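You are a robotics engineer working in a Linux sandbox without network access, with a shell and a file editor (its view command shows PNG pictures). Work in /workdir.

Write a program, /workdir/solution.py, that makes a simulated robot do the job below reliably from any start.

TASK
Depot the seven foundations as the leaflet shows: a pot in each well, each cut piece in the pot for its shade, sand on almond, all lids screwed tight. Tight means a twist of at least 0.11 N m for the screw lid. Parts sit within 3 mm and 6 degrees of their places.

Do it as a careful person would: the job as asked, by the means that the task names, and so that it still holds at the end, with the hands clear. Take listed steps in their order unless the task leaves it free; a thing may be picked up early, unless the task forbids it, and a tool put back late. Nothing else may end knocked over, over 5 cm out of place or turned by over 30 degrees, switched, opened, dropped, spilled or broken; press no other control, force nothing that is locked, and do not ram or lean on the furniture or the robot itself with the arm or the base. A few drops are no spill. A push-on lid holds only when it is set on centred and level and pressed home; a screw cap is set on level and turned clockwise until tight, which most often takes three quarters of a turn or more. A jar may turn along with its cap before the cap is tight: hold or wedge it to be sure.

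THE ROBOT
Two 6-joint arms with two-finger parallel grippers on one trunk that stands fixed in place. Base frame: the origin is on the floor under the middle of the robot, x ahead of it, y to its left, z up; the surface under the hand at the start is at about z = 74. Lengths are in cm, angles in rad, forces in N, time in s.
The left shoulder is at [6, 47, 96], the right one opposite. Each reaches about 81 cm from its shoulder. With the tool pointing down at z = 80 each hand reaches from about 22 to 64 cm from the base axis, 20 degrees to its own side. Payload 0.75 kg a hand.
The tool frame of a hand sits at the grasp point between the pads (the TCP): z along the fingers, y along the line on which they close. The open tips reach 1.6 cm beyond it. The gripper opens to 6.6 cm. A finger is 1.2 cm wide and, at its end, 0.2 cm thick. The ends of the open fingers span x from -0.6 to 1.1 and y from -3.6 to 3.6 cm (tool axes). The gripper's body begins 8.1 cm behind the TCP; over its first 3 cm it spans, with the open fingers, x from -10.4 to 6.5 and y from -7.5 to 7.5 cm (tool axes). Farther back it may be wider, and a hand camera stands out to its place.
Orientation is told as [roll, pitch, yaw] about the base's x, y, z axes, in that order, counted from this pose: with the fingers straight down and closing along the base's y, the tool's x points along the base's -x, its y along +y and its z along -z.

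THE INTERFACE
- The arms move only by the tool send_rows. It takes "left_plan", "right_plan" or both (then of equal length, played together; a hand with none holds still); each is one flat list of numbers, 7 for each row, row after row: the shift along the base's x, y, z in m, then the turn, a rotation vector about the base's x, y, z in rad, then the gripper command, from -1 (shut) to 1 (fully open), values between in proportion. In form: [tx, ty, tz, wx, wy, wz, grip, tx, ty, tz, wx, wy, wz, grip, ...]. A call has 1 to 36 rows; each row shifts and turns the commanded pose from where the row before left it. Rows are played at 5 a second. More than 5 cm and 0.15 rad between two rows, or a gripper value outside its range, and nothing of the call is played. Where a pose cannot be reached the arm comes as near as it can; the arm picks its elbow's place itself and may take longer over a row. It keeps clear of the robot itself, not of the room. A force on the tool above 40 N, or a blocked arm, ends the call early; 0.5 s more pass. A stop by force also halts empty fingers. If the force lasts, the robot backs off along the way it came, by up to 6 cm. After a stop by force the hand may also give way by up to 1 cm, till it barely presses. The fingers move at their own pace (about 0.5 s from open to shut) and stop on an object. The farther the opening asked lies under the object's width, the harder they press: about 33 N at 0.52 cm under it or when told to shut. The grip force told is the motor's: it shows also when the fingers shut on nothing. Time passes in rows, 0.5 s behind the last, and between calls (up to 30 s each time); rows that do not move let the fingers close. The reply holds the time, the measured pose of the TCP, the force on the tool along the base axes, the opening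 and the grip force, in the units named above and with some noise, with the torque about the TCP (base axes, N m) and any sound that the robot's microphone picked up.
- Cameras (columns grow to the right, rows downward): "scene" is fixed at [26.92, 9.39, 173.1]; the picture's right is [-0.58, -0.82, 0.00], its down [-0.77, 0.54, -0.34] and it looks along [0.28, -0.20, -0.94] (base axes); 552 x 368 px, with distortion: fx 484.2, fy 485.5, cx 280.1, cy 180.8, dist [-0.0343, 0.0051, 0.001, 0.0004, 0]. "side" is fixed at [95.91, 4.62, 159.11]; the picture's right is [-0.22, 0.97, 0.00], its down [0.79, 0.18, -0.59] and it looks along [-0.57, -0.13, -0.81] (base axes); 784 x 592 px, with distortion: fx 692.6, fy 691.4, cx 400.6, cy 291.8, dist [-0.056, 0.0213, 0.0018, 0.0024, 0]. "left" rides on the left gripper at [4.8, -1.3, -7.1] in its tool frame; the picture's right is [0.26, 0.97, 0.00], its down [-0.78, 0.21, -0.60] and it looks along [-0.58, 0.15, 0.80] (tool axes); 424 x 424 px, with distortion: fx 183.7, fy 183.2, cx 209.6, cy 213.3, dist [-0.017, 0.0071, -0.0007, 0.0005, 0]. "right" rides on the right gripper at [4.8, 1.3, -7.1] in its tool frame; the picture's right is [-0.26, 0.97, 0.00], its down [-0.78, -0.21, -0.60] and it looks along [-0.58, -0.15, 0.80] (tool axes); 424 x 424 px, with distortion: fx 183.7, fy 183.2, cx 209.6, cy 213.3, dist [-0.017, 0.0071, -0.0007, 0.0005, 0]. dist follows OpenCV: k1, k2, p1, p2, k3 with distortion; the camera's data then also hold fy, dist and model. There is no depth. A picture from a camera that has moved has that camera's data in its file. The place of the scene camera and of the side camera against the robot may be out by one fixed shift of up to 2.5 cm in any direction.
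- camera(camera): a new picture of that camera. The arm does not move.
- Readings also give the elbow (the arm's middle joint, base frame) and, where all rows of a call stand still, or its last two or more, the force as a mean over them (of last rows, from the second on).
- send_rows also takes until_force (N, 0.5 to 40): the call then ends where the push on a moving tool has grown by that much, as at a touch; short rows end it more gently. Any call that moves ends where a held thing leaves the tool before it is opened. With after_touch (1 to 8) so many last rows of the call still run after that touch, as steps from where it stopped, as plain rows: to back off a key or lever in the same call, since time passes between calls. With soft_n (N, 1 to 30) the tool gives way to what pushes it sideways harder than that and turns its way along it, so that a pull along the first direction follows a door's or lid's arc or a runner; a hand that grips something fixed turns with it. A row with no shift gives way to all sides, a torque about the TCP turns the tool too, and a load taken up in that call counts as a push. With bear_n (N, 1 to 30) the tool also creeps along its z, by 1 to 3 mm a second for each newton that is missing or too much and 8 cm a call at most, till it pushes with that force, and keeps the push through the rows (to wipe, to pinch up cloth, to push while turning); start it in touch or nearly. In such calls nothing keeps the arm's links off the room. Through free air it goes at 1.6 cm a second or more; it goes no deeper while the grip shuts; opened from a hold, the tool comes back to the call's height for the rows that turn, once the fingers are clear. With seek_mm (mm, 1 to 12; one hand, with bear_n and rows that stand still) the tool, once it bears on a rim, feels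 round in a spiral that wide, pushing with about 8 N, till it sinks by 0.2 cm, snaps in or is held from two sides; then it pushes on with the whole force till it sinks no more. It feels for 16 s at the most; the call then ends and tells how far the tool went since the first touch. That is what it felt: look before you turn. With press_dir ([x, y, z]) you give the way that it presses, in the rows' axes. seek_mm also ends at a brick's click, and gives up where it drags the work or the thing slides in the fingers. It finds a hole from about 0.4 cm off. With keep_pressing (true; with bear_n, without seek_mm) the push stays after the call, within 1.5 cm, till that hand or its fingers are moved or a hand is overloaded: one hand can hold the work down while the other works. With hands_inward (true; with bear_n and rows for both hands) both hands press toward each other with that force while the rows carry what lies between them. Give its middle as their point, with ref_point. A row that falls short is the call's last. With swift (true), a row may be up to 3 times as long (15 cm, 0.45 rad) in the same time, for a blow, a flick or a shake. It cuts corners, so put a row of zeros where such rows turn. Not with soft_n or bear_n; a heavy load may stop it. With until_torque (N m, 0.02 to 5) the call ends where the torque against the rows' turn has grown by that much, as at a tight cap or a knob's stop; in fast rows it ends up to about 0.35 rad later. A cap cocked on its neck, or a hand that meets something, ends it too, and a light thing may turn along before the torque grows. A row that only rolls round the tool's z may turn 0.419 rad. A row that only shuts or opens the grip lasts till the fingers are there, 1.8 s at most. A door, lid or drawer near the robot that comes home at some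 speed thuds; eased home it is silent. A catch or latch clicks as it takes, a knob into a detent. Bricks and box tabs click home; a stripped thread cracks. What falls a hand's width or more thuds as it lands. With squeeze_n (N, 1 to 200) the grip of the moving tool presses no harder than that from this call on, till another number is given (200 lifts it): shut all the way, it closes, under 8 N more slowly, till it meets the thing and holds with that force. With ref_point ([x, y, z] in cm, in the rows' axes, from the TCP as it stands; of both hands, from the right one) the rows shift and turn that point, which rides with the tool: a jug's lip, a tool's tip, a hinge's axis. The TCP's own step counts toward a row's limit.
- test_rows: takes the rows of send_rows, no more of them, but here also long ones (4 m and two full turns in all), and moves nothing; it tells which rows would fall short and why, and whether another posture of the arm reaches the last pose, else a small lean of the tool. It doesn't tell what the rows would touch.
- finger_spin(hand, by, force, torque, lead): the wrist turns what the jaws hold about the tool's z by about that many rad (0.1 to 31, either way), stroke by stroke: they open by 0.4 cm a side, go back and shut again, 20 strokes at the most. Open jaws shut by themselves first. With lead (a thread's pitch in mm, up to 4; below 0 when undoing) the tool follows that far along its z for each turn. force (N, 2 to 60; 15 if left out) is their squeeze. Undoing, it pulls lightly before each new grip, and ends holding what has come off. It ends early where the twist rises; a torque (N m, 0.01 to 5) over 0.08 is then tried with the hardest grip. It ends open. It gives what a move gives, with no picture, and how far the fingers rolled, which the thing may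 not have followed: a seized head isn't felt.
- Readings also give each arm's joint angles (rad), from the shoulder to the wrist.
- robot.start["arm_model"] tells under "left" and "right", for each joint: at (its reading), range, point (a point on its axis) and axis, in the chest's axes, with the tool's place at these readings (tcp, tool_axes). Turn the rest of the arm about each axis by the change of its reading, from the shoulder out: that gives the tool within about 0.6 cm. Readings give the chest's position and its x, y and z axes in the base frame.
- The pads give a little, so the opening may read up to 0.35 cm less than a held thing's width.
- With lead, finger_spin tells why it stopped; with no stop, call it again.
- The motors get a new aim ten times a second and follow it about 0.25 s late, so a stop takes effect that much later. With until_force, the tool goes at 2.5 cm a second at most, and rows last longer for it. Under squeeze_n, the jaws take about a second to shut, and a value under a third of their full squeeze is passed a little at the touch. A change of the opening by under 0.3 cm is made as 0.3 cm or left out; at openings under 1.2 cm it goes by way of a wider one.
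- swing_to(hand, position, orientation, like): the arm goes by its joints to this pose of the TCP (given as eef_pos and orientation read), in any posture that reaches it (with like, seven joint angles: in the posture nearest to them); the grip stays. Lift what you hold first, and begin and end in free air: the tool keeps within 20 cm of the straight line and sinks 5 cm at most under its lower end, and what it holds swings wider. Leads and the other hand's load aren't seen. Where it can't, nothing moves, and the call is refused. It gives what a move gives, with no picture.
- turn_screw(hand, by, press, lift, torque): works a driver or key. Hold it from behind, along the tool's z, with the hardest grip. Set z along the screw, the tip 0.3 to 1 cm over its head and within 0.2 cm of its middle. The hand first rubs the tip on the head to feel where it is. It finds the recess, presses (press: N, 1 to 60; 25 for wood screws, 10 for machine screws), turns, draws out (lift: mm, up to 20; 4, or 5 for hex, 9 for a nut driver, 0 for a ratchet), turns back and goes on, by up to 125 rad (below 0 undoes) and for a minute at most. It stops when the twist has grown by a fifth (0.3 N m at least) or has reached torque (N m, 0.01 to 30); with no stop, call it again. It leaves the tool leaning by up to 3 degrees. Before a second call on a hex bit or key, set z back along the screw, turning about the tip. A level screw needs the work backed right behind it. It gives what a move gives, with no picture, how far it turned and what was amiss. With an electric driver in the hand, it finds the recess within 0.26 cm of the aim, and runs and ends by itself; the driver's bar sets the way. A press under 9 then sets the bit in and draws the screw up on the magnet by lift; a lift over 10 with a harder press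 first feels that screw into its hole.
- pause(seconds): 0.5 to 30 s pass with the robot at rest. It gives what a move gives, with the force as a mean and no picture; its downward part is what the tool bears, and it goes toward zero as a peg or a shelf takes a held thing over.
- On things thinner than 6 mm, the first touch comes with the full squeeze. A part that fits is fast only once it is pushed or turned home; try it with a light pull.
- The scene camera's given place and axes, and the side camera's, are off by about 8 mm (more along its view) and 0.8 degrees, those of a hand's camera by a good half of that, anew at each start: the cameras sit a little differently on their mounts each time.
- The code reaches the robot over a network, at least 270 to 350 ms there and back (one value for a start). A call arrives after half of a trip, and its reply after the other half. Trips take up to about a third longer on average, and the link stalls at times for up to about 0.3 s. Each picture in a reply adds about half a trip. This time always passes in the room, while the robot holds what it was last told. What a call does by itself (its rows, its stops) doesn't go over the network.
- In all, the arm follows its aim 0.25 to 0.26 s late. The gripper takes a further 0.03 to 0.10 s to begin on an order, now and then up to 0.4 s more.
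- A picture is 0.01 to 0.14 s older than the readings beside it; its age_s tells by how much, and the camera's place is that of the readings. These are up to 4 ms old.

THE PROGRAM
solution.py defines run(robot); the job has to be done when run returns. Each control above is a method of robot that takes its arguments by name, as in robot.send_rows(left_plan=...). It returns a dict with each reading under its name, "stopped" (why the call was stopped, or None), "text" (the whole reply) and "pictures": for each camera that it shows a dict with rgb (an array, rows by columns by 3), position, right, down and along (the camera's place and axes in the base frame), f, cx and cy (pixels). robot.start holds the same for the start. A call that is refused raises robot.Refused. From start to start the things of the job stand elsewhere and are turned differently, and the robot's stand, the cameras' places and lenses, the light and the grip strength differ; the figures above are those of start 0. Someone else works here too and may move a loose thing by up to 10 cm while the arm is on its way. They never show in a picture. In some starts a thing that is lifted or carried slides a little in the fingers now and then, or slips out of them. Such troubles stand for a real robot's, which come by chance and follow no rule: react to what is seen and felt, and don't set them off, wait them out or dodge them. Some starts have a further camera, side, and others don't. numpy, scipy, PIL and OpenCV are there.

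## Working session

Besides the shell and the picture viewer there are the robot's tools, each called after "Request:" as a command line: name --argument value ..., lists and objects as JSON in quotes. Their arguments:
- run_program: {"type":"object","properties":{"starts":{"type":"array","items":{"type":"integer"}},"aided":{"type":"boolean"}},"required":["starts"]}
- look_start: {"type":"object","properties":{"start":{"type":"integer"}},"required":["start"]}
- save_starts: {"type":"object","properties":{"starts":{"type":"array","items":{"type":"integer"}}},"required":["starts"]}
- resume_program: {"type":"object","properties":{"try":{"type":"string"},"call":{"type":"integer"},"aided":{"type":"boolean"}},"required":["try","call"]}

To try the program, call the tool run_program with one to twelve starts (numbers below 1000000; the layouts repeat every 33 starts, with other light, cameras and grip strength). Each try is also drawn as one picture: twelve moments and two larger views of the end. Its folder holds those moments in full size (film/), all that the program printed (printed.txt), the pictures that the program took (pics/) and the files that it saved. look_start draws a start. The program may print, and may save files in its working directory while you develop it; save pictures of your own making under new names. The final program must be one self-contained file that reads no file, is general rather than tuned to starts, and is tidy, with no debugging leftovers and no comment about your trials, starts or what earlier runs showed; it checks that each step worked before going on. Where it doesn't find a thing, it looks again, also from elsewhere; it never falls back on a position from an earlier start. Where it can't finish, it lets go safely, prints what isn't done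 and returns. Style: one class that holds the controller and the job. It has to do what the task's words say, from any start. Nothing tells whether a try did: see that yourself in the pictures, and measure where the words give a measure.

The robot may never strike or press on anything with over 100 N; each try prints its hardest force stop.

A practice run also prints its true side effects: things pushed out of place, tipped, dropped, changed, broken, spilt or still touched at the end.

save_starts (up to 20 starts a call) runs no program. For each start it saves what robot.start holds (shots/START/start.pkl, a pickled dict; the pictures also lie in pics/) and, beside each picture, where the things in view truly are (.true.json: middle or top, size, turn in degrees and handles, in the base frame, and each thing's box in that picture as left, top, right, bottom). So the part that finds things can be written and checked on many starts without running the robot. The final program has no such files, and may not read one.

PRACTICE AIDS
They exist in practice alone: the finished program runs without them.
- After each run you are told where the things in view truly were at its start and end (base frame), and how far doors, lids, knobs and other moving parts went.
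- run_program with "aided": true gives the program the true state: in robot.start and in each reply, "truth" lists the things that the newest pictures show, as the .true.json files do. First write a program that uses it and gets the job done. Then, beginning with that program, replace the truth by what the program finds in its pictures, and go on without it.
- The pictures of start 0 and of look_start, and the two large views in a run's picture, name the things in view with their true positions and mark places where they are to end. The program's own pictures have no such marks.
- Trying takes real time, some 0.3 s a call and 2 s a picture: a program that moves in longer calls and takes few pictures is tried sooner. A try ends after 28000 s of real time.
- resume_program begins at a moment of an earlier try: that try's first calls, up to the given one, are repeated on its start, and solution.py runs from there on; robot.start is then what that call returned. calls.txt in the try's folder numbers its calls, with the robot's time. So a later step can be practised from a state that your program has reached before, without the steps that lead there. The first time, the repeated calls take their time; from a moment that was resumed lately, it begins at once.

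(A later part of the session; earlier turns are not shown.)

```bash
cd /workdir && cat src/a_geo.py
```

```text
"""Depot seven foundations: pots into the palette's wells, pieces into the pots, lids screwed on.

Lengths are in cm and angles in rad.  A pose is a 4 x 4 matrix; a twist is a shift followed by a
rotation vector.  The work frame is the palette's: its origin lies under the middle of the row of
wells, y runs along the row and z is the height above the floor.
"""
import itertools
from functools import partial
from types import SimpleNamespace as Record

import cv2
import numpy as np
from numpy.linalg import inv, norm
from scipy.spatial.transform import Rotation

X, Y, Z = np.eye(3)
DOWN = np.diag([-1.0, 1.0, -1.0])

# The work place.
TABLE_Z, MAT_Z, PALETTE_Z, RACK_Z, STICK_Z = 74.0, 74.8, 76.0, 76.93, 81.2
WORK_AREA = (-23.0, 30.0, -50.0, 50.0)
MAT = (-15.2, 12.88, -28.05, 28.05)
PALETTE = (-4.62, 2.64, -18.62, 18.62)
RACK = (7.56, 11.75, -17.19, 17.19)
SWATCH = (-3.27, -2.29, 1.785)
WELL_Y = 6.3 * (2.5 - np.arange(6))
WELL_HALF, WELL_DEPTH = 1.865, 0.8
STICK_X, STICK_Y, STICK_RADIUS, SOCKET_RADIUS = 9.65, 5.0 * (3 - np.arange(7)), 0.99, 1.34
SHADES = ("cocoa", "chestnut", "amber", "toffee", "honey", "almond", "sand")

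# The arms.  Joints: azimuth, shoulder, elbow, forearm roll, wrist pitch, spin.
UPPER_ARM, FOREARM, HAND = np.array([5.955, 0.0, 30.0]), 30.0, 19.97
REACH = 59.0
PLATFORM, PLATFORM_Z = (-50.0, 18.0, -90.0, 90.0), 83.0  # the robot's own shelf, in its base frame
JOINT_LOW = np.array([-2.6, -1.6, 0.3, -2.9, 0.25, -2.95])
JOINT_HIGH = np.array([2.6, 1.15, 2.9, 2.9, 2.1, 2.95])
FRICTION_BAND = np.array([2.8, 13.0, 6.0, 2.5, 3.0, 3.0]) * 1e-3
SAG, SAG_DOUBT = np.array([0, 0.3, 0.4, 0.5, 0, 0]) * 1e-3, np.array([0.01, 0.15, 0.2, 1.0, 1.0, 0.01]) * 1e-3
AIM_DOUBT = np.array([0.4, 0.4, 0.6, 0.012, 0.012, 0.008])
ARM_ERROR = np.r_[[0.05] * 6, [2.5] * 3, 0.01, 0.01, 0.001, [0.1] * 3, [0.003] * 3]
LOCAL_ERROR = np.array([0.06, 0.06, 0.06, 0.005, 0.005, 0.003])
ROW_UNITS = np.array([100, 100, 100, 1, 1, 1])
OPEN = 6.6
TIP = np.array([0.31, 0.0, 1.66])
MOUNT = {"left": (4.8, -1.27, -7.05, -0.544, -0.418, 1.264), "right": (4.8, 1.27, -7.05, -0.448, -0.583, 1.759)}


# ---------------------------------------------------------------- poses and kinematics

def turn(vector):
    return cv2.Rodrigues(np.asarray(vector, float))[0]


def pose(position=(0, 0, 0), rotation=np.eye(3)):
    result = np.eye(4)
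    result[:3, :3], result[:3, 3] = rotation, position
    return result


def carry(frame, points):
    return np.asarray(points, float) @ frame[:3, :3].T + frame[:3, 3]


def nudge(frame, twist, pivot=None):
    """The pose turned about the pivot (its own origin by default) and shifted."""
    pivot = frame[:3, 3] if pivot is None else pivot
    rotation = turn(twist[3:])
    return pose(pivot + rotation @ (frame[:3, 3] - pivot) + twist[:3], rotation @ frame[:3, :3])


def shifted(frame, shift):
    return pose(frame[:3, 3] + shift, frame[:3, :3])


def twist_between(start, end):
    return np.r_[end[:3, 3] - start[:3, 3], Rotation.from_matrix(end[:3, :3] @ start[:3, :3].T).as_rotvec()]


def pointing(yaw, lean):
    """Tool axes with the fingers down, then leaning forward, then turned about the vertical."""
    return turn(yaw * Z) @ turn(-lean * Y) @ DOWN


def spread(shift, angle):
    """Covariance of a twist from its standard deviations."""
    return np.diag(np.r_[np.broadcast_to(shift, 3), np.broadcast_to(angle, 3)] ** 2.0)


def above_block(points, area, top):
    """Distance of points from a block that stands on the table."""
    gaps = np.c_[np.maximum(area[0] - points[:, 0], points[:, 0] - area[1]),
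                 np.maximum(area[2] - points[:, 1], points[:, 1] - area[3]), points[:, 2] - top]
    return norm(np.maximum(gaps, 0), axis=1) + np.minimum(gaps.max(1), 0)


def above_post(points, centre, radius, top):
    gaps = np.c_[norm(points[:, :2] - centre[:2], axis=1) - radius, points[:, 2] - top]
    return norm(np.maximum(gaps, 0), axis=1) + np.minimum(gaps.max(1), 0)


def forward(q):
    """Pose of the tool in the shoulder's frame."""
    axes = turn(q[0] * Z) @ turn(q[1] * Y)
    elbow = axes @ UPPER_ARM
    axes = axes @ turn(q[2] * Y)
    wrist = elbow + FOREARM * axes[:, 2]
    axes = axes @ turn(q[3] * Z) @ turn(q[4] * Y) @ turn(q[5] * Z)
    return pose(wrist + HAND * axes[:, 2], axes)


def wrist_of(tool):
    return tool[:3, 3] - HAND * tool[:3, 2]


def arm_angles(wrist):
    """The first three joints, elbow up, for a place of the wrist."""
    upper, crank = norm(UPPER_ARM), np.arctan2(UPPER_ARM[0], UPPER_ARM[2])
    span = np.clip(norm(wrist), 1.0, upper + FOREARM - 1e-6)
    lift = np.arccos((upper ** 2 + span ** 2 - FOREARM ** 2) / (2 * upper * span))
    bend = np.arccos((span ** 2 - upper ** 2 - FOREARM ** 2) / (2 * upper * FOREARM))
    slope = np.arctan2(norm(wrist[:2]), wrist[2])
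    return np.array([np.arctan2(wrist[1], wrist[0]), slope - lift - crank, bend + crank])


def backward(tool):
    """Joints for a pose of the tool in the shoulder's frame."""
    q = arm_angles(wrist_of(tool))
    rest = (turn(q[0] * Z) @ turn((q[1] + q[2]) * Y)).T @ tool[:3, :3]
    return np.r_[q, np.arctan2(rest[1, 2], rest[0, 2]), np.arccos(np.clip(rest[2, 2], -1, 1)),
                 np.arctan2(rest[2, 1], -rest[2, 0])]


def jacobian(function, q):
    base = function(q)
    return np.array([twist_between(base, function(q + step)) for step in 1e-5 * np.eye(len(q))]).T / 1e-5


# ---------------------------------------------------------------- pictures

def make_view(picture):
    axes = np.array([picture["right"], picture["down"], picture["along"]], float).T
    u, _, vt = np.linalg.svd(axes)
    rgb = np.asarray(picture["rgb"], np.float32)
    return Record(pose=pose(picture["position"], u @ vt), rgb=rgb, grey=rgb.mean(2),
                  focal=np.array([picture["f"], picture.get("fy", picture["f"])]),
                  centre=np.array([picture["cx"], picture["cy"]]), lens=np.array(picture.get("dist", np.zeros(5))),
                  hidden=np.zeros(rgb.shape[:2], np.uint8))


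def altered(record, **changes):
    return Record(**{**vars(record), **changes})


def project(view, points):
    local = (points - view.pose[:3, 3]) @ view.pose[:3, :3]
    depth = np.maximum(local[..., 2], 1e-3)
    x, y = local[..., 0] / depth, local[..., 1] / depth
    k1, k2, p1, p2 = view.lens[:4]
    r2 = np.minimum(x * x + y * y, 4.0)
    scale = 1 + r2 * (k1 + r2 * k2)
    pixels = np.stack([x * scale + 2 * p1 * x * y + p2 * (r2 + 2 * x * x),
                       y * scale + 2 * p2 * x * y + p1 * (r2 + 2 * y * y)], -1)
    return np.clip(pixels * view.focal + view.centre, -4000, 4000)


def sample(image, pixels, method=cv2.INTER_CUBIC):
    flat = pixels.reshape(-1, 2).astype(np.float32)
    padded = np.concatenate([flat, np.zeros((1024 - len(flat) % 1024, 2), np.float32)]).reshape(-1, 1024, 2)
    values = cv2.remap(image, padded, None, method, borderMode=cv2.BORDER_REPLICATE)
    return values.reshape((-1,) + image.shape[2:])[:len(flat)].reshape(pixels.shape[:-1] + image.shape[2:])


def in_sight(view, pixels, margin=3):
    size = np.array(view.hidden.shape[::-1])
    inside = ((pixels > margin) & (pixels < size - 1 - margin)).all(-1)
    return inside & (sample(view.hidden, pixels, cv2.INTER_NEAREST) == 0)


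def hide(view, hulls, margin=3):
    """A copy of the view in which the given convex bodies are masked."""
    mask = np.zeros_like(view.hidden)
    for points in hulls:
        if ((points - view.pose[:3, 3]) @ view.pose[:3, 2]).max() > 1:
            cv2.fillConvexPoly(mask, cv2.convexHull(project(view, points).round().astype(np.int32)), 1)
    return altered(view, hidden=view.hidden | cv2.dilate(mask, np.ones((2 * margin + 1,) * 2, np.uint8)))


def white_balance(views):
    """Gains that turn the palette's white into a neutral 200."""
    spots = np.array([(x, y, PALETTE_Z) for x in (-1, 0, 1) for y in (WELL_Y[1:] + WELL_Y[:-1]) / 2])
    colours = [sample(view.rgb, project(view, spots))[in_sight(view, project(view, spots))] for view in views]
    return np.float32(200 / np.median(np.concatenate(colours), 0))


def plane_grid(area, height, step):
    x, y = np.meshgrid(np.arange(area[0], area[1], step), np.arange(area[2], area[3], step), indexing="ij")
    return np.stack([x, y, np.full_like(x, height)], -1)


# ---------------------------------------------------------------- edge models
# An edge model has one row for each sample: its point, the edge's direction and the brighter side.

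def line_edge(start, end, bright, count, trim=0.05):
    start, end = np.array(start, float), np.array(end, float)
    points = start + np.linspace(trim, 1 - trim, count)[:, None] * (end - start)
    return np.c_[points, np.tile(np.r_[(end - start) / norm(end - start), bright], (count, 1))]


def rectangle_edges(area, height, inward, step, trim):
    x0, x1, y0, y1 = area
    corners = np.array([[x0, y0, height], [x1, y0, height], [x1, y1, height], [x0, y1, height]])
    edges = []
    for start, end in zip(corners, np.roll(corners, -1, 0)):
        length = norm(end - start)
        edges.append(line_edge(start, end, inward * np.cross(Z, end - start) / length,
                               max(2, int(length / step)), min(trim / length, 0.35)))
    return np.concatenate(edges)


def circle(radius, count):
    """An outline: points and outward normals."""
    angles = (np.arange(count) + 0.5) * 2 * np.pi / count
    normals = np.c_[np.cos(angles), np.sin(angles), np.zeros(count)]
    return radius * normals, normals


def rounded_rectangle(area, radius, step):
    """An outline: points and outward normals."""
    x0, x1, y0, y1 = np.add(area, (radius, -radius, radius, -radius))
    corners = np.array([[x1, y0, 0], [x1, y1, 0], [x0, y1, 0], [x0, y0, 0]])
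    cores, angles = [], []
    for k, (start, end) in enumerate(zip(corners, np.roll(corners, -1, 0))):
        count = int(norm(end - start) / step) + 2
        cores += [*np.linspace(start, end, count), end, end, end]
        angles += [90 * k] * count + [90 * k + 20, 90 * k + 45, 90 * k + 70]
    normals = np.c_[np.cos(np.radians(angles)), np.sin(np.radians(angles)), np.zeros(len(angles))]
    return np.array(cores) + radius * normals, normals


def silhouette(outline, low, high, eye, bright=-1):
    """Edges of a prism where its surface turns away from the eye; bright is -1 if the prism is the brighter."""
    points, normals = outline
    facing = ((eye - points) * normals).sum(1) > 0
    edges = [np.c_[points + height * Z, np.cross(Z, normals), bright * (normals + cap * Z)]
             [facing != (cap * (eye[2] - height) > 0)] for height, cap in ((low, -1), (high, 1))]
    for index in np.flatnonzero(facing != np.roll(facing, 1)):
        point, normal = (points[index] + points[index - 1]) / 2, normals[index] + normals[index - 1]
        edges.append(line_edge(point + low * Z, point + high * Z, bright * normal, 3, 0.25))
    return np.concatenate(edges)


def flanks(centre, radius, low, high, eye):
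    """The two outlines of a dark upright cylinder."""
    away = (centre - eye) * (1, 1, 0)
    away, sine = away / (norm(away) + 1e-9), radius / max(norm(away), 1.01 * radius)
    normals = [side * np.cross(Z, away) * np.sqrt(1 - sine ** 2) - away * sine for side in (1, -1)]
    return np.concatenate([line_edge(centre + radius * n + low * Z, centre + radius * n + high * Z, n, 6) for n in normals])


def resolved(edges, room, eye):
    """The edges that the eye can tell from a neighbouring edge which lies off them by room."""
    sight = edges[:, :3] - eye
    across = np.cross(sight, edges[:, 3:6])
    return edges[np.abs((across * room).sum(1)) > 0.02 * norm(across, axis=1) * norm(sight, axis=1)]


MAT_OUTLINE = rounded_rectangle(MAT, 1.5, 1.0)
RACK_OUTLINE = rounded_rectangle(RACK, 0.02, 0.7)
SOCKET_EDGES = np.concatenate([np.c_[points + (STICK_X, y, RACK_Z), np.cross(Z, normals), normals]
                               for y in STICK_Y for points, normals in [circle(SOCKET_RADIUS, 18)]])
BORDER_EDGES = rectangle_edges(PALETTE, PALETTE_Z, 1, 0.6, 1.9)
SWATCH_EDGES = np.concatenate([rectangle_edges((*SWATCH[:2], y - SWATCH[2], y + SWATCH[2]), PALETTE_Z, -1, 0.45, 0.3)
                               for y in WELL_Y])
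WELL_EDGES = np.concatenate([rectangle_edges((-WELL_HALF, WELL_HALF, y - WELL_HALF, y + WELL_HALF), PALETTE_Z, -1, 0.5, 0.45)
                             for y in WELL_Y])
PALETTE_EDGES = np.concatenate([BORDER_EDGES, SWATCH_EDGES, WELL_EDGES])


def rough_fixture_edges(eye):
    return np.concatenate([PALETTE_EDGES, silhouette(MAT_OUTLINE, TABLE_Z + 0.25, MAT_Z, eye, 1)])


def facing(edges, eye):
    """How squarely the bright side of each level edge is turned toward the eye."""
    sight = (eye - edges[:, :3]) * (1, 1, 0)
    return (sight * edges[:, 6:]).sum(1) / (norm(sight, axis=1) + 1e-9)


def clear_of_rack(edges, eye):
    """The edges that the rack does not hide."""
    slopes = (eye - edges[:, :3]) / (eye[2] - edges[:, 2:3])
    gaps = [above_block(edges[:, :3] + slopes * (height - edges[:, 2:3]), RACK, 99) for height in (RACK_Z - 1, RACK_Z)]
    return edges[np.min(gaps, 0) > 0.5]


def fixture_edges(eye):
    side_shows = facing(BORDER_EDGES, eye)[:, None] < 0
    rack = silhouette(RACK_OUTLINE, MAT_Z + 0.13, RACK_Z, eye)
    return np.concatenate([
        clear_of_rack(silhouette(MAT_OUTLINE, TABLE_Z + 0.25, MAT_Z, eye, 1), eye),
        resolved(BORDER_EDGES, np.where(side_shows, (PALETTE_Z - MAT_Z) * Z, 0.9 * BORDER_EDGES[:, 6:]), eye),
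        resolved(SWATCH_EDGES, SWATCH_EDGES[:, 6:] * (0.55, 1.5, 0), eye),
        resolved(WELL_EDGES, WELL_EDGES[:, 6:] * np.where(WELL_EDGES[:, :1] < 0, (0.4, 0.9, 0), (0.75, 0.9, 0)), eye),
        rack[rack[:, 0] < RACK[1] - 1.5], SOCKET_EDGES[facing(SOCKET_EDGES, eye) > 0.1],
        *(flanks(np.array([STICK_X, y, 0]), STICK_RADIUS, RACK_Z + 1.0, STICK_Z - 0.7, eye) for y in STICK_Y)])


def finger_edges(width):
    """Outlines of both fingers in the tool's frame."""
    edges = []
    for side in (1, -1):
        near, far, far_root, outer, outer_root = np.array(
            [[0.793, 0, 1.68], [-0.166, 0, 1.656], [-2.406, 0.615, -4.5], [0.793, 0.21, 1.68], [1.543, 1.771, -2]]
        ) * (1, side, 1) + side * width / 2 * Y
        edges += [line_edge(far, far_root, -side * Y, 24, 0.03), line_edge(outer, outer_root, Z, 24, 0.03),
                  line_edge(near, far, -side * Y, 8, 0.25)]
    return np.concatenate(edges)


def finger_hulls(width):
    hull = np.array([[0.8, 0, 1.68], [0.8, 0.21, 1.68], [-0.17, 0, 1.66], [-2.4, 0.6, -4.5], [-3, 0.8, -6.3],
                     [1.54, 1.77, -2], [2.2, 3.6, -2.6], [2.2, 7, -2.6], [1.8, 0.5, -4.5], [-1, 1, -7.5], [0, 7, -6]])
    return [(hull + width / 2 * Y) * (1, side, 1) for side in (1, -1)]


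# ---------------------------------------------------------------- fitting models to pictures

def edge_pixels(view, frame, edges):
    """Visible samples of an edge model: points, pixels and normals toward the brighter side."""
    points = carry(frame, edges[:, :3])
    pixels = project(view, points)
    along = project(view, carry(frame, edges[:, :3] + 0.01 * edges[:, 3:6])) - pixels
    bright = project(view, carry(frame, edges[:, :3] + 0.01 * edges[:, 6:9])) - pixels
    normals = np.c_[-along[:, 1], along[:, 0]] / (norm(along, axis=1, keepdims=True) + 1e-12)
    normals *= np.where((normals * bright).sum(1) < 0, -1, 1)[:, None]
    seen = in_sight(view, pixels) & ((points - view.pose[:3, 3]) @ view.pose[:3, 2] > 1)
    return points[seen], pixels[seen], normals[seen], seen


def find_steps(image, pixels, normals, reach, least):
    """Offsets along the normals to the nearest strong rise in brightness or change of colour, and whether there is one."""
    offsets = np.arange(-reach - 1.5, reach + 1.51, 0.5)
    across = np.c_[-normals[:, 1], normals[:, 0]]
    profile = sum(sample(image, (pixels + k * across)[:, None] + offsets[:, None] * normals[:, None])
                  for k in (-1, 0, 1)) / 3
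    slope, offsets = (profile[:, 4:] - profile[:, :-4]) / 2, offsets[2:-2]
    slope = norm(slope, axis=2) / np.sqrt(3) if slope.ndim == 3 else slope
    best = np.argmax((slope * np.exp(-0.5 * (offsets / (1.5 * reach)) ** 2))[:, 1:-1], 1) + 1
    before, peak, after = (slope[np.arange(len(best)), best + k] for k in (-1, 0, 1))
    found = (peak >= before) & (peak >= after) & (peak > least)
    return np.where(found, offsets[best] + 0.25 * (before - after) / np.minimum(before - 2 * peak + after, -1e-6), 0), found


def pixel_gradients(view, points, pixels, normals, pivot):
    """How far each sample moves along its normal for a twist of the body about the pivot."""
    by_shift = np.stack([((project(view, points + 1e-3 * axis) - pixels) * normals).sum(1) for axis in np.eye(3)], 1) / 1e-3
    return np.c_[by_shift, np.cross(points - pivot, by_shift)]


def fit_edges(views, shape, frame, covariance, reaches, pivot=None, least=3.0, noise=0.5, twist=np.zeros(6)):
    """Refine the pose of a body whose edge model is shape(eye), from a guess of the given covariance."""
    pivot = frame[:3, 3] if pivot is None else pivot
    prior = inv(covariance)
    for reach in reaches:
        current, parts = nudge(frame, twist, pivot), []
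        for view in views:
            edges = shape(carry(inv(current), view.pose[:3, 3]))
            points, pixels, normals, _ = edge_pixels(view, current, edges)
            parts.append((pixel_gradients(view, points, pixels, normals, pivot + twist[:3]),
                          *find_steps(view.grey, pixels, normals, reach, least)))
        gradients, offsets, found = (np.concatenate(column) for column in zip(*parts))
        step = np.zeros(6)
        for _ in range(4):
            weights = found / (1 + ((offsets - gradients @ step) / (0.3 * reach)) ** 2) ** 2 / noise ** 2
            information = gradients.T @ (gradients * weights[:, None])
            step = np.linalg.solve(information + prior, gradients.T @ (weights * offsets) - prior @ twist)
        twist = twist + step
    matched = int((found & (np.abs(offsets - gradients @ step) < 1)).sum())
    return Record(pose=nudge(frame, twist, pivot), twist=twist, information=information, matched=matched,
                  share=matched / max(len(found), 1), evidence=(information + prior) @ twist)


def search_fixture(view, centre, span, yaws, tilts):
    """Find the fixture in a picture whose camera pose is only roughly known.  Returns the best fit."""
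    step, eye = 0.3, view.pose[:3, 3]
    half = np.array([6.0, 20.0])
    template = np.zeros((*np.ceil(2 * half / step).astype(int), 2), np.float32)
    np.add.at(template, tuple(((PALETTE_EDGES[:, :2] + half) / step).round().astype(int).T), PALETTE_EDGES[:, 6:8])
    grid = plane_grid((-half[0] - span, half[0] + span, -half[1] - span, half[1] + span), PALETTE_Z, step)
    guesses = []
    for yaw, roll, pitch in itertools.product(yaws, tilts, tilts):
        frame = nudge(pose((*centre[:2], 0), turn(yaw * Z)), np.array([0, 0, 0, roll, pitch, 0]), eye)
        pixels = project(view, carry(frame, grid))
        flat = cv2.GaussianBlur(np.log(sample(view.grey, pixels, cv2.INTER_LINEAR) + 20), (0, 0), 1.0)
        slopes = np.dstack(np.gradient(flat))
        slopes *= (in_sight(view, pixels) / (norm(slopes, axis=2) + 0.02))[..., None]
        scores = cv2.matchTemplate(slopes.astype(np.float32), template, cv2.TM_CCORR)
        cell = np.unravel_index(scores.argmax(), scores.shape)
        guesses.append((scores.max(), frame @ pose((*(np.array(cell) * step - span), 0))))
    guesses.sort(key=lambda guess: -guess[0])
    fits = [fit_edges([view], rough_fixture_edges, frame, spread(2.0, 0.08), (8, 6, 4, 3, 2, 2, 1.5),
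                      carry(frame, PALETTE_Z * Z)) for _, frame in guesses[:4]]
    return max(fits, key=lambda fit: fit.matched)
```

```bash
cd /workdir && cat src/b_obj.py
```

```text
# ---------------------------------------------------------------- the loose things
# Each thing's frame lies in the middle of its underside, with z along its axis.

POT_HALF, POT_SHOULDER, POT_HEIGHT, POT_FLOOR = 1.8, 1.7, 2.44, 0.52
NECK_OUTER, NECK_INNER = 1.55, 1.29
LID_RADIUS, LID_HEIGHT, LID_PITCH = 1.85, 1.1, 0.32
LID_START, LID_END = 0.33, 0.67  # how far the lid reaches over the neck when set on and when tight
TIGHT = 0.11  # N m
FREE_TURN = 5.3  # about so far a lid turns before it begins to bind
PIECE_RADIUS, PIECE_Z = 0.9, 81.1
POT_BODY = rounded_rectangle((-1.815, 1.815, -1.815, 1.815), 0.42, 0.3)
POT_NECK = circle(NECK_OUTER, 44)
POT_BORE = circle(NECK_INNER, 40)[0], -circle(NECK_INNER, 40)[1]
LID_RIM, LID_TOP, LID_WINDOW = circle(1.83, 64), circle(1.76, 64), circle(1.39, 44)
PIECE_RIM = circle(0.89, 40)


def neck_edges(eye):
    return np.concatenate([silhouette(POT_NECK, 1.87, POT_HEIGHT, eye), silhouette(POT_BORE, 1.78, POT_HEIGHT, eye)])


def pot_edges(eye):
    return np.concatenate([silhouette(POT_BODY, 0.09, POT_SHOULDER, eye), neck_edges(eye)])


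def ring_edges(outline, height, bright):
    points, normals = outline
    return np.c_[points + height * Z, np.cross(Z, normals), bright * normals]


def lid_edges(eye):
    """The ribbed skirt, the far half of the smooth top and the window in it."""
    skirt, top = silhouette(LID_RIM, 0.09, LID_HEIGHT, eye, 1), ring_edges(LID_TOP, LID_HEIGHT, 1)
    return np.concatenate([skirt[skirt[:, 2] < LID_HEIGHT], top[facing(top, eye) < 0], ring_edges(LID_WINDOW, LID_HEIGHT, -1)])


def piece_edges(height, eye):
    return silhouette(PIECE_RIM, 0.05, height - 0.03, eye)


def blueness(rgb):
    return rgb @ np.float32([-1.3, 0, 2.0])


def lightness(rgb):
    return rgb @ np.float32([0.2, 0.3, 0.5])


def tones(rgb):
    """All three colours, with the dark ones drawn apart."""
    return 60 * np.log(np.maximum(rgb, 0) + 25)


def warmth(rgb):
    return 150 * (rgb[..., 0] - rgb[..., 2]) / (rgb.mean(-1) + 25)


# A kind of thing: how it looks (rings are radius, softness and weight of its round edges from above)
# and how it is gripped (turns are the hand's possible yaws about it).
ANY_TURN = np.radians(np.arange(-180, 180, 15))
POT = Record(name="pot", count=6, outline=POT_BODY[0], height=POT_HEIGHT, width=2 * POT_HALF,
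             edges=pot_edges, contrast=blueness, least=1.0, noise=0.5, clear=0.68, yaws=np.radians(np.arange(0, 90, 7.5)),
             cue=blueness, rings=((1.6, 0.15, -0.5), (2.0, 0.25, -0.3), (1.15, 0.15, 0.4)),
             turns=np.radians([0, 90, 180, 270]), grip_height=1.27, grip_offset=TIP[0], squeeze=12)
LID = Record(name="lid", count=6, outline=LID_RIM[0], height=LID_HEIGHT, width=2 * LID_RADIUS,
             edges=lid_edges, contrast=lightness, least=1.2, noise=0.5, clear=0.9, yaws=[0.0],
             cue=lightness, rings=((1.82, 0.15, 1.0),),
             turns=ANY_TURN, grip_height=0.55, grip_offset=0.05, squeeze=25)
PIECES = [Record(name=shade + " piece", count=1, outline=PIECE_RIM[0], height=height, width=2 * PIECE_RADIUS,
                 edges=partial(piece_edges, height), contrast=tones, least=1.5, noise=0.7, clear=0.75, yaws=[0.0],
                 cue=warmth, rings=((0.9, 0.15, -1.0),),
                 turns=ANY_TURN, grip_height=0.55, grip_offset=TIP[0], squeeze=3)
          for shade, height in zip(SHADES, 1.04 - 0.025 * np.arange(7))]


def hull_of(kind, frame):
    return carry(frame, np.r_[kind.outline, kind.outline + kind.height * Z])


def middle_of(kind, frame):
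    return carry(frame, kind.height / 2 * Z)


def tilt_of(frame):
    return np.arccos(np.clip(frame[2, 2], -1, 1))


def yaw_of(frame):
    return np.arctan2(frame[1, 0] - frame[0, 1], frame[0, 0] + frame[1, 1])


def tinted(view, kind):
    return altered(view, grey=kind.contrast(view.rgb).astype(np.float32))


def beyond_mat(position):
    """Signed distance from the mat's edge and the direction away from the mat."""
    low, high = np.array([MAT[0], MAT[2]]) + 1.5, np.array([MAT[1], MAT[3]]) - 1.5
    away = position[:2] - np.clip(position[:2], low, high)
    return norm(away) - 1.5, np.r_[away / (norm(away) + 1e-9), 0]


def resting(kind, position, yaw, support):
    """Pose of a thing that stands on the "mat", on the "table" or aslant on the mat's "edge"."""
    axes = turn(yaw * Z)
    if support != "edge":
        return pose((*position[:2], MAT_Z if support == "mat" else TABLE_Z), axes)
    distance, outward = beyond_mat(position)
    extent = (kind.outline @ axes.T @ outward).max()
    slope = np.arctan2(MAT_Z - TABLE_Z, max(distance, -0.5) + 0.96 * extent + 1e-9)
    return pose((*position[:2], TABLE_Z + extent * np.sin(slope)), turn(slope * np.cross(Z, outward)) @ axes)


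def supports(position, doubt):
    distance = beyond_mat(position)[0]
    return [name for name, low, high in (("mat", -99, 0.1), ("table", 1.7, 999), ("edge", -0.5, 2.4))
            if low - doubt < distance < high + doubt]


def slope_field(view, kind):
    """Gradients as complex numbers, with all clear edges counting alike.

    A change of colour has no bright side, so its angle is doubled.  Returns the field and that factor.
    """
    down, right = np.gradient(cv2.GaussianBlur(view.grey, (0, 0), 1.0), axis=(0, 1))
    slopes = right + 1j * down
    if slopes.ndim == 3:
        field, power = (slopes ** 2).mean(2) / ((np.abs(slopes) ** 2).mean(2) + kind.least ** 2), 2
    else:
        field, power = slopes / (np.abs(slopes) + kind.least), 1
    return np.dstack([field.real, field.imag]).astype(np.float32) * (view.hidden == 0)[..., None], power


def agreement(views, kind, frames, shifts=np.zeros((1, 3))):
    """How well the thing's edges agree with the views, from -1 to 1, for each pose moved by each shift."""
    scores, counts = np.zeros((len(frames), len(shifts))), np.full((len(frames), 1), 5.0)
    for view in views:
        field, power = slope_field(view, kind)
        for score, count, frame in zip(scores, counts, frames):
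            _, pixels, normals, _ = edge_pixels(view, frame, kind.edges(carry(inv(frame), view.pose[:3, 3]))[::2])
            moves = project(view, middle_of(kind, frame) + shifts) - project(view, middle_of(kind, frame))
            slopes, normals = sample(field, pixels + moves[:, None], cv2.INTER_LINEAR), (normals @ (1, 1j)) ** power
            score += slopes[..., 0] @ normals.real + slopes[..., 1] @ normals.imag
            count += len(pixels)
    return scores / counts


def scan(views, kind, frames, shifts):
    """Of the given poses, each moved by each of the shifts, the one that agrees best with the views."""
    scores = agreement(views, kind, frames, shifts)
    which, where = np.unravel_index(scores.argmax(), scores.shape)
    return shifted(frames[which], shifts[where])


def square_of_shifts(span, first=X, second=Y, step=0.12):
    steps = np.arange(-span, span + step / 2, step)
    return (steps[:, None, None] * first + steps[:, None] * second).reshape(-1, 3)


def refine(view, kind, guess, covariance, span, pivot=None):
    """Fit a thing in one view, searching across the line of sight by up to span.  The fit has a score."""
    view, pivot = tinted(view, kind), middle_of(kind, guess) if pivot is None else pivot
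    start = scan([view], kind, [guess], square_of_shifts(span, *view.pose[:3, :2].T, 0.06))
    fit = fit_edges([view], kind.edges, guess, covariance, (2.5, 2, 1.5, 1.5), pivot, kind.least, kind.noise,
                    np.r_[(start - guess)[:3, 3], 0, 0, 0])
    return altered(fit, score=fit.share + agreement([view], kind, [fit.pose])[0, 0])


def measure(views, kind, position, span):
    """Fit a thing that stands within span of the position.  Returns the best fit."""
    views, fits = [tinted(view, kind) for view in views], []
    for support in supports(position, span):
        frame = scan(views, kind, [resting(kind, position, yaw, support) for yaw in kind.yaws], square_of_shifts(span))
        for reaches in ((3, 2), (2, 1.5)):
            middle = middle_of(kind, frame)
            guess = resting(kind, frame[:3, 3], yaw_of(frame), support)
            guess = shifted(guess, (middle - middle_of(kind, guess)) * (1, 1, 0))
            lean = 0.03 if support == "edge" else 0.004
            fit = fit_edges(views, kind.edges, guess, spread((0.3, 0.3, 0.06), (lean, lean, 0.1)), reaches,
                            middle_of(kind, guess), kind.least, kind.noise)
            frame = fit.pose
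        if support in supports(frame[:3, 3], 0.15):
            fits.append(altered(fit, score=fit.share + agreement(views, kind, [frame])[0, 0] - 0.03 * (support == "edge")))
    return max(fits, key=lambda fit: fit.score, default=Record(pose=pose(position), score=0.0))


def view_weight(view, points):
    """How much a view counts at these points: the nearer and steeper it is, the more."""
    sight = points - view.pose[:3, 3]
    seen = in_sight(view, project(view, points)) & (sight @ view.pose[:3, 2] > 1)
    return seen * sight[..., 2] ** 4 / norm(sight, axis=-1) ** 6


def ring_votes(views, kind, grid, step):
    """For each point of a level grid, how clearly the thing's round edges lie about it."""
    slopes, weights = 0, 1e-15
    for view in views:
        tone = sample(kind.cue(view.rgb).astype(np.float32), project(view, grid), cv2.INTER_LINEAR)
        slope, weight = np.dstack(np.gradient(cv2.GaussianBlur(tone, (0, 0), 1.0))), view_weight(view, grid)
        slopes = slopes + slope * (weight / (norm(slope, axis=2) + 0.7 * kind.least))[..., None]
        weights = weights + weight
    offsets = np.dstack(np.mgrid[-18:19, -18:19]) * step
    distance = norm(offsets, axis=2) + 1e-9
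    profile = sum(gain * np.exp(-0.5 * ((distance - radius) / soft) ** 2) / (radius * soft) for radius, soft, gain in kind.rings)
    kernels = offsets * (profile / distance)[..., None] * step ** 2 / (2 * np.pi) ** 1.5
    return sum(cv2.filter2D(slopes[..., axis] / weights, -1, kernels[..., axis]) for axis in (0, 1))


def detect(views, kind, step=0.15):
    """Fits of all that looks like this kind of thing on the table and the mat, the clearest first."""
    grids = [plane_grid(WORK_AREA, support + 0.9 * kind.height, step) for support in (TABLE_Z, MAT_Z)]
    votes = np.max([ring_votes(views, kind, grid, step) for grid in grids], 0)
    spots = plane_grid(WORK_AREA, TABLE_Z, step).reshape(-1, 3)
    gaps = np.min([above_block(spots, PALETTE, 99), above_block(spots, RACK, 99), from_leaflet(spots) + 3], 0)
    votes *= gaps.reshape(votes.shape) > 0.4 * kind.width
    peaks = (votes == cv2.dilate(votes, np.ones((27, 27)))) & (votes > 0.2)
    fits = []
    for vote, spot in sorted(zip(votes[peaks], grids[0][peaks]), key=lambda peak: -peak[0])[:14]:
        nearest = sorted(views, key=lambda view: -view_weight(view, spot[None])[0])[:3]
        fits.append(altered(measure(nearest, kind, spot, 0.7), vote=vote))
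    return sorted((fit for fit in fits if fit.score + fit.vote > kind.clear + 0.35), key=lambda fit: -fit.score - fit.vote)


# ---------------------------------------------------------------- room for the hand

def grip_pose(kind, yaw, lean):
    """Pose of the tool in the frame of the thing that it grips."""
    return pose(kind.grip_height * Z, pointing(yaw, lean)) @ pose((-kind.grip_offset, 0, -TIP[2]))


def hand_points(width):
    """Points on the surface of the fingers and of the gripper's body, in the tool's frame."""
    depth, across, outward = (part.ravel() for part in np.meshgrid(
        [0, 0.4, 0.8, 1.3, 2, 3, 4, 5.5, 7, 8.5, 9.7], np.linspace(0, 1, 4), [0, 1]))
    finger = np.c_[-0.17 - 0.364 * depth + across * (0.96 + 0.57 * depth),
                   width / 2 + 0.1 * depth + outward * (0.21 + 0.33 * depth), TIP[2] - depth]
    body = np.array(list(itertools.product(np.linspace(-10.4, 6.5, 7), np.linspace(-7.5, 7.5, 7), (-8.1, -13))))
    return np.r_[finger, finger * (1, -1, 1), body[(body[:, 0] > -6) | (np.abs(body[:, 1]) < 5.1)]]


OPEN_HAND = hand_points(OPEN)


def from_thing(points, kind, frame):
    local = carry(inv(frame), points)
    if kind is POT:
        return above_block(local, (-POT_HALF, POT_HALF, -POT_HALF, POT_HALF), kind.height)
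    return above_post(local, np.zeros(2), kind.width / 2, kind.height)


def from_leaflet(points):
    """Distance from the room that the leaflet may take up behind the rack."""
    return np.maximum((17.5 + 0.25 * (points[:, 2] - TABLE_Z) - points[:, 0]), np.abs(points[:, 1] + 1) - 24)


class Lost(Exception):
    """A move was stopped, or the thing given as the argument is not where it was thought to be."""
```

```bash
cd /workdir && cat src/c_ctl.py
```

```text
class Depotter:
    """Controls both arms and does the job."""

    def __init__(self, robot):
        self.robot = robot
        self.arms = [self.make_arm(name) for name in ("left", "right")]
        self.left, self.right = self.arms
        self.active = self.left
        self.things = [Record(kind=kind, pose=pose((STICK_X, y, PIECE_Z)), loose=True) for y, kind in zip(STICK_Y, PIECES)]
        self.wells = [Record(pose=pose((0, y, PALETTE_Z - WELL_DEPTH)), pot=None, pieces=[], lid=None, turned=0.0, tight=False)
                      for y in WELL_Y]
        self.failed_grips = []

    # ------------------------------------------------------------ arm model

    def make_arm(self, name):
        start = self.robot.start
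        shoulder = np.array(start["arm_model"][name]["point"][1]) + start["chest position"]
        arm = Record(name=name, shoulder=shoulder, base=pose(shoulder), grip=OPEN, held=None, parked=False,
                     mount=pose(MOUNT[name][:3], turn(MOUNT[name][3:])), errors=np.zeros(24),
                     error_covariance=np.diag(np.r_[ARM_ERROR, LOCAL_ERROR] ** 2),
                     lag=np.r_[np.zeros(6), SAG, FRICTION_BAND, np.zeros(6)], balance=np.ones(3, np.float32),
                     lag_covariance=np.diag(np.r_[AIM_DOUBT, SAG_DOUBT, 0.3 * FRICTION_BAND, [0.003] * 6] ** 2))
        self.read(arm, start)
        arm.aim = forward(arm.q - self.lag_terms(arm.q, np.zeros(6)) @ arm.lag[6:])
        return arm

    @staticmethod
    def read(arm, reply):
        axes = Rotation.from_euler("xyz", reply[arm.name + "_orientation"]).as_matrix() @ DOWN
        arm.q = backward(pose(np.array(reply[arm.name + "_eef_pos"]) - arm.shoulder, axes))
        arm.width = reply[arm.name + "_gripper_width"]

    @staticmethod
    def tool(arm, q=None, errors=None):
        """True pose of the tool.  The errors are joint offsets and twists of the shoulder, the hand and the result."""
        offsets, shoulder, hand, local = (arm.errors if errors is None else errors).reshape(4, 6)
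        return nudge(nudge(arm.base, shoulder) @ forward((arm.q if q is None else q) + offsets) @ nudge(np.eye(4), hand), local)

    @staticmethod
    def joints(arm, tool):
        offsets, shoulder, hand, local = arm.errors.reshape(4, 6)
        return backward(inv(nudge(arm.base, shoulder)) @ nudge(tool, -local) @ inv(nudge(np.eye(4), hand))) - offsets

    @staticmethod
    def from_platform(arm, q):
        """Distance of the hand from the robot's shelf, as it is read and as it truly is."""
        hands = [carry(forward(angles), OPEN_HAND) + arm.shoulder for angles in (q, q + arm.errors[:6])]
        return above_block(np.concatenate(hands), PLATFORM, PLATFORM_Z).min()

    def reaches(self, arm, tool, reach=REACH):
        if norm(wrist_of(tool) - arm.base[:3, 3] - arm.errors[6:9]) > reach + 1.5:
            return False
        q = self.joints(arm, tool)
        return bool(norm(wrist_of(forward(q))) < reach and (q > JOINT_LOW).all() and (q < JOINT_HIGH).all()
                    and self.from_platform(arm, q) > 0.8)

    # ------------------------------------------------------------ motion

    @staticmethod
    def lag_terms(q, side):
        """How sag under the hand's weight, friction and drift add to each commanded joint angle."""
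        heights = [carry(forward(q + step), -10 * Z)[2] for step in np.r_[np.zeros((1, 6)), 1e-4 * np.eye(6)]]
        return np.c_[np.diag((heights[0] - np.array(heights[1:])) / 1e-4), -np.diag(side), np.eye(6)]

    def learn_lag(self, arm, start, side):
        """Update the lag model, whose first part corrects the known aim, from where the joints came to rest."""
        moved = arm.q - start
        side = np.where((side == 0) & (np.abs(moved) > 0.002), np.sign(moved), side)
        aimed = backward(arm.aim)
        by_aim = inv(jacobian(forward, aimed))
        by_aim[:, 3:] = by_aim[:, 3:] @ arm.aim[:3, :3]
        terms = np.c_[by_aim, self.lag_terms(arm.q, side)][side != 0]
        arm.lag_covariance[18:, 18:] += np.eye(6) * (0.003 ** 2 * norm(moved) + 0.0002 ** 2)
        weight = inv(terms @ arm.lag_covariance @ terms.T + 0.002 ** 2 * np.eye(len(terms)))
        surprise = (arm.q - aimed)[side != 0] - terms @ arm.lag
        self.robot.stat("lag", arm.name, surprise @ weight @ surprise, side, surprise, norm(moved))  #DBG
        if surprise @ weight @ surprise > 100:
            print("      SHORT", surprise, side, "call", self.robot.n)  #DBG
            self.lose_aim(arm)
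            return
        gain = arm.lag_covariance @ terms.T @ weight
        arm.lag = arm.lag + gain @ surprise
        arm.lag_covariance = arm.lag_covariance - gain @ terms @ arm.lag_covariance
        arm.aim = shifted(arm.aim, arm.lag[:3]) @ pose(rotation=turn(arm.lag[3:6]))
        arm.lag[:6] = 0

    @staticmethod
    def lose_aim(arm):
        """After a stop, or a move that fell short, the robot goes on from about where it is."""
        arm.aim = forward(arm.q)
        arm.lag_covariance[:6, :6] += np.diag((2 * AIM_DOUBT) ** 2)

    def play(self, arm, path, width=None, hold=0, then=None, free=True, **options):
        """Follow a list of joint vectors, leading each joint by its lag, and stand for hold rows.

        The fingers go to width on the way and to then at the end.  Free tells that the hand touches nothing.
        """
        arm.grip = arm.grip if width is None else min(width, OPEN)
        start, here, side, rows = arm.q, arm.q, np.zeros(6), []
        before = self.tool(arm)
        for q in path:
            moving = np.abs(q - here) > 0.0007
            side, here = np.where(moving, np.sign(q - here), side), np.where(moving, q, here)
            step = twist_between(arm.aim, forward(here - self.lag_terms(here, side) @ arm.lag[6:]))
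            count = int(max(norm(step[:3]) / 4.8, norm(step[3:]) / 0.145)) + 1
            row = np.round(step / count / ROW_UNITS, 4)
            rows += [[*row, 2 * arm.grip / OPEN - 1]] * count
            arm.aim = nudge(arm.aim, count * row * ROW_UNITS)
        arm.grip = arm.grip if then is None else min(then, OPEN)
        rows += [[0] * 6 + [2 * arm.grip / OPEN - 1]] * max(hold, not rows)
        for first in range(0, len(rows), 36):
            plan = [float(value) for row in rows[first:first + 36] for value in row]
            arm.reply = self.robot.send_rows(**{arm.name + "_plan": plan}, **options)
            if arm.reply["stopped"]:
                break
        self.read(arm, arm.reply)
        self.forget_local_error(arm, twist_between(before, self.tool(arm)))
        stop = arm.reply["stopped"] or ""
        if stop:
            print("      STOPPED", stop[:150], arm.width, "call", self.robot.n)  #DBG
            self.lose_aim(arm)
        elif free and hold:
            self.learn_lag(arm, start, side)
        if arm.held and (stop or arm.width < arm.held.kind.width - 0.6):
            raise Lost(arm.held)
        if stop and "until_torque" not in options:
            raise Lost(None)

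    @staticmethod
    def forget_local_error(arm, travel):
        keep = np.r_[np.ones(18), np.full(6, np.exp(-norm(travel[:3]) / 15 - norm(travel[3:]) / 1.0))]
        arm.errors = arm.errors * keep
        arm.error_covariance = arm.error_covariance * np.outer(keep, keep)
        arm.error_covariance[18:, 18:] += np.diag(LOCAL_ERROR ** 2 * (1 - keep[18:] ** 2))

    @staticmethod
    def fractions(twist, step, ease):
        """Stations along a stretch, closer together toward its end if it is to be eased."""
        length = max(norm(twist[:3]) / step, norm(twist[3:]) / (0.035 * step))
        stations = np.linspace(0, 1, int(length * (1.6 if ease else 1)) + 2)[1:]
        return np.sin(stations * np.pi / 2) if ease else stations

    def line(self, arm, targets, step=2.0, start=None):
        """Joint path along straight lines through the target poses."""
        path, start = [], self.tool(arm) if start is None else start
        for index, target in enumerate(targets):
            twist = twist_between(start, target)
            if norm(twist) < 1e-6:
                continue
            path += [self.joints(arm, nudge(start, part * twist))
                     for part in self.fractions(twist, step, index == len(targets) - 1)]
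            start = target
        return path

    def sweep(self, arm, start, end, step=3.6):
        """Joint path between two poses on which the wrist goes straight."""
        first, last = self.joints(arm, start), self.joints(arm, end)
        wrists = wrist_of(forward(first)), wrist_of(forward(last))
        size = np.r_[wrists[1] - wrists[0], np.abs(last - first)[3:].max(), 0, 0]
        return [np.r_[arm_angles(wrists[0] + part * size[:3]), (first + part * (last - first))[3:]]
                for part in self.fractions(size, step, True)]

    def move(self, arm, *targets, step=2.0, **options):
        self.play(arm, self.line(arm, targets, step), **options)

    def settle(self, arm, target, level, height, angle, tries=6, free=True):
        """Bring the fingertips to the target within the given limits, moving as few joints as will do."""
        limits = np.array([level, level, height, angle, angle, angle])
        for _ in range(tries):
            error = twist_between(self.tool(arm) @ pose(TIP), target @ pose(TIP)) / limits
            if np.abs(error).max() < 1:
                return True
            effect = jacobian(lambda q: self.tool(arm, q) @ pose(TIP), arm.q) / limits[:, None]
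            for joints in ([3, 4, 5], [2, 3, 4, 5], [0, 2, 3, 4, 5], [0, 1, 2, 3, 4, 5]):
                step = np.linalg.lstsq(effect[:, joints], error, rcond=None)[0]
                if np.abs(effect[:, joints] @ step - error).max() < 0.7:
                    break
            self.robot.stat("settle", arm.name, error * limits, joints)  #DBG
            self.play(arm, [arm.q + np.eye(6)[:, joints] @ step], hold=2, free=free)
        return False

    def room(self, points, ignore=()):
        """Least distance of the points from everything that stands on the table."""
        gaps = [above_block(points, RACK, RACK_Z), from_leaflet(points)]
        gaps += [above_post(points, np.array([STICK_X, y]), STICK_RADIUS, STICK_Z) for y in STICK_Y]
        gaps += [from_thing(points, thing.kind, thing.pose) for thing in self.things
                 if not any(thing is other for other in ignore)]
        return float(np.min(gaps))

    @staticmethod
    def headroom(points):
        """Least height of the points above the table, the mat and the palette."""
        return float(np.min([points[:, 2] - TABLE_Z, above_block(points, MAT, MAT_Z),
                             above_block(points, np.add(PALETTE, (-0.7, 0.7, -0.7, 0.7)), PALETTE_Z)]))

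    def load_points(self, arm):
        points = hand_points(arm.width)
        return np.r_[points, hull_of(arm.held.kind, arm.hold)] if arm.held else points

    def travel(self, arm, target, **options):
        """Go to a pose in free air by the lowest way that clears everything."""
        start, points = self.tool(arm), self.load_points(arm)

        def clearance(q):
            swept = carry(self.tool(arm, q), points)
            return min(self.room(swept, [arm.held]), self.headroom(swept), self.from_platform(arm, q))

        at_ends = min(clearance(arm.q), clearance(self.joints(arm, target)))
        for rise in (0, 2, 4, 6, 8, 11, 14):
            height = min(start[2, 3], target[2, 3]) + rise
            first, last = (self.within_reach(arm, shifted(end, max(height - end[2, 3], 0) * Z)) for end in (start, target))
            if all(clearance(q) > min(1.5, at_ends + rise / 2 - 0.1) for q in self.sweep(arm, first, last, 1.5)):
                break
        path = self.line(arm, [first]) + self.sweep(arm, first, last) + self.line(arm, [target], start=last)
        self.play(arm, path, **{"hold": 2, **options})

    def within_reach(self, arm, tool):
        """The pose, drawn toward the shoulder if it lies too far out."""
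        outward = wrist_of(tool) - arm.base[:3, 3] - arm.errors[6:9]
        return shifted(tool, -outward * max(1 - (REACH + 0.5) / norm(outward), 0) * (1, 1, 0))

    # ------------------------------------------------------------ calibration

    def picture(self, name):
        return make_view(self.robot.camera(camera=name)["pictures"][name])

    def hand_view(self, arm, view=None, q=None):
        """The hand camera's picture at its pose in the work frame, with the fingers masked."""
        view = view or self.picture(arm.name)
        view = hide(altered(view, pose=arm.mount, rgb=view.rgb * arm.balance), finger_hulls(arm.width), 2)
        return altered(view, pose=self.tool(arm, q) @ arm.mount)

    def doubt(self, arm, q=None):
        """How the tool's pose depends on the arm's errors, and its covariance."""
        sensitivity = jacobian(lambda errors: self.tool(arm, q, errors), arm.errors)
        return sensitivity, sensitivity @ arm.error_covariance @ sensitivity.T

    def correct(self, arm, fit, q=None):
        """Update the arm's errors from the fit, about the TCP, of a body whose place is known."""
        sensitivity, covariance = self.doubt(arm, q)
        noise = inv(fit.information + inv(spread(10.0, 1.0)))
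        gain = arm.error_covariance @ sensitivity.T @ inv(covariance + noise + spread(0.01, 0.0005))
        arm.errors = arm.errors - gain @ noise @ fit.evidence
        arm.error_covariance = arm.error_covariance - gain @ sensitivity @ arm.error_covariance

    def register(self, arm, view, q=None, search=False):
        """Correct the arm's model by where the view shows the fixture.  Returns the corrected view."""
        covariance, pivot = self.doubt(arm, q)[1], self.tool(arm, q)[:3, 3]
        if search:
            found = search_fixture(view, np.zeros(2), 9, np.radians([-6, -3, 0, 3, 6]), np.radians([-4, 0, 4]))
            fit = fit_edges([view], fixture_edges, found.pose, spread(2.0, 0.08), (2, 1.5), pivot)
            fit.evidence = fit.information @ twist_between(pose(pivot), fit.pose @ pose(pivot))
        else:
            bare = hide(view, [hull_of(thing.kind, self.tool(arm) @ arm.hold if thing is arm.held else thing.pose)
                               for thing in self.things])
            doubt = 25 * np.sqrt(np.trace(covariance[:3, :3])) + 200 * np.sqrt(np.trace(covariance[3:, 3:]))
            reaches = [reach for reach in (10, 7, 5, 4) if reach < 2 * doubt] + [3, 2, 1.5]
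            fit = fit_edges([bare], fixture_edges, np.eye(4), 4 * covariance, reaches, pivot)
        view.fit = fit  #DBG
        if fit.matched >= (150 if search else 30) and fit.share >= (0.6 if search else 0.45):
            self.correct(arm, fit, q)
        return altered(view, pose=self.tool(arm, q) @ arm.mount)

    def look(self, arm):
        return self.register(arm, self.hand_view(arm))

    def find_fixture(self):
        """Set the work frame from a fixed camera."""
        for name in ("scene", "side"):
            if name in self.robot.start["pictures"]:
                view = self.picture(name)
                fit = search_fixture(view, np.array([48.0, 0.0]), 28, np.radians(np.arange(-45, 46, 3)), [0])
                if fit.share > 0.4:
                    yaw = np.arctan2(fit.pose[1, 0], fit.pose[0, 0])
                    work = pose(carry(fit.pose, PALETTE_Z * Z) * (1, 1, 0), turn(yaw * Z))
                    for arm in self.arms:
                        arm.base = inv(work) @ pose(arm.shoulder)
                    return altered(view, pose=inv(fit.pose) @ view.pose)

    def park(self, arm):
        if not arm.parked:
            self.travel(arm, arm.base @ pose((28, 0, 2), DOWN), hold=0)
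            arm.parked = True

    def take_turn(self, arm):
        """Clear the table for this arm."""
        self.park(self.right if arm is self.left else self.left)
        self.active, arm.parked = arm, False

    def survey_poses(self, arm):
        """Poses from which the hand camera sees the fixture and this arm's half of the table."""
        side = 1 if arm is self.left else -1
        for x, y, z, yaw, lean in ((-13, 9, 93, 0, 0), (-17, 8, 90, -45, 10), (-8, 12, 88, -80, 10), (-4, 22, 92, -90, 0),
                                   (-19, 27, 93, -15, 0), (-4, 29, 93, -15, 0), (8, 27, 94, -20, 15), (-3, 12, 86, -10, 15)):
            options = (pose((x - back, side * (y + back), z), pointing(np.radians(side * yaw), np.radians(lean)))
                       for back in range(15))
            yield next(tool for tool in options if self.reaches(arm, tool))

    def calibrate(self, arm):
        """Tour the survey poses; find the camera's mount from the fingers and the arm's errors from the fixture."""
        self.take_turn(arm)
        shots = []
        for target in self.survey_poses(arm):
            self.play(arm, self.sweep(arm, self.tool(arm), target), width=OPEN, hold=3)
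            shots.append((self.picture(arm.name), arm.q))
        backdrop = np.percentile([view.grey for view, _ in shots], 75, axis=0).astype(np.float32)
        fingers = fit_edges([altered(shots[0][0], pose=arm.mount, grey=backdrop)], lambda eye: finger_edges(OPEN),
                            np.eye(4), spread(0.4, 0.005), (18, 14, 10, 6, 4, 3, 2, 2), arm.mount[:3, 3], least=6)
        arm.mount = inv(fingers.pose) @ arm.mount
        print(arm.name, "fingers", fingers.matched, round(fingers.share, 2), end=" | ")  #DBG
        for index, (view, q) in enumerate(shots):
            self.forget_local_error(arm, np.full(6, 100.0))
            view = self.register(arm, self.hand_view(arm, view, q), q, search=index < 3)
            print(view.fit.matched, round(view.fit.share, 2), end="; " if index < 7 else "\n")  #DBG
        self.forget_local_error(arm, np.full(6, 100.0))
        arm.balance = white_balance([self.hand_view(arm, view, q) for view, q in shots])
        return [self.hand_view(arm, view, q) for view, q in shots]
```

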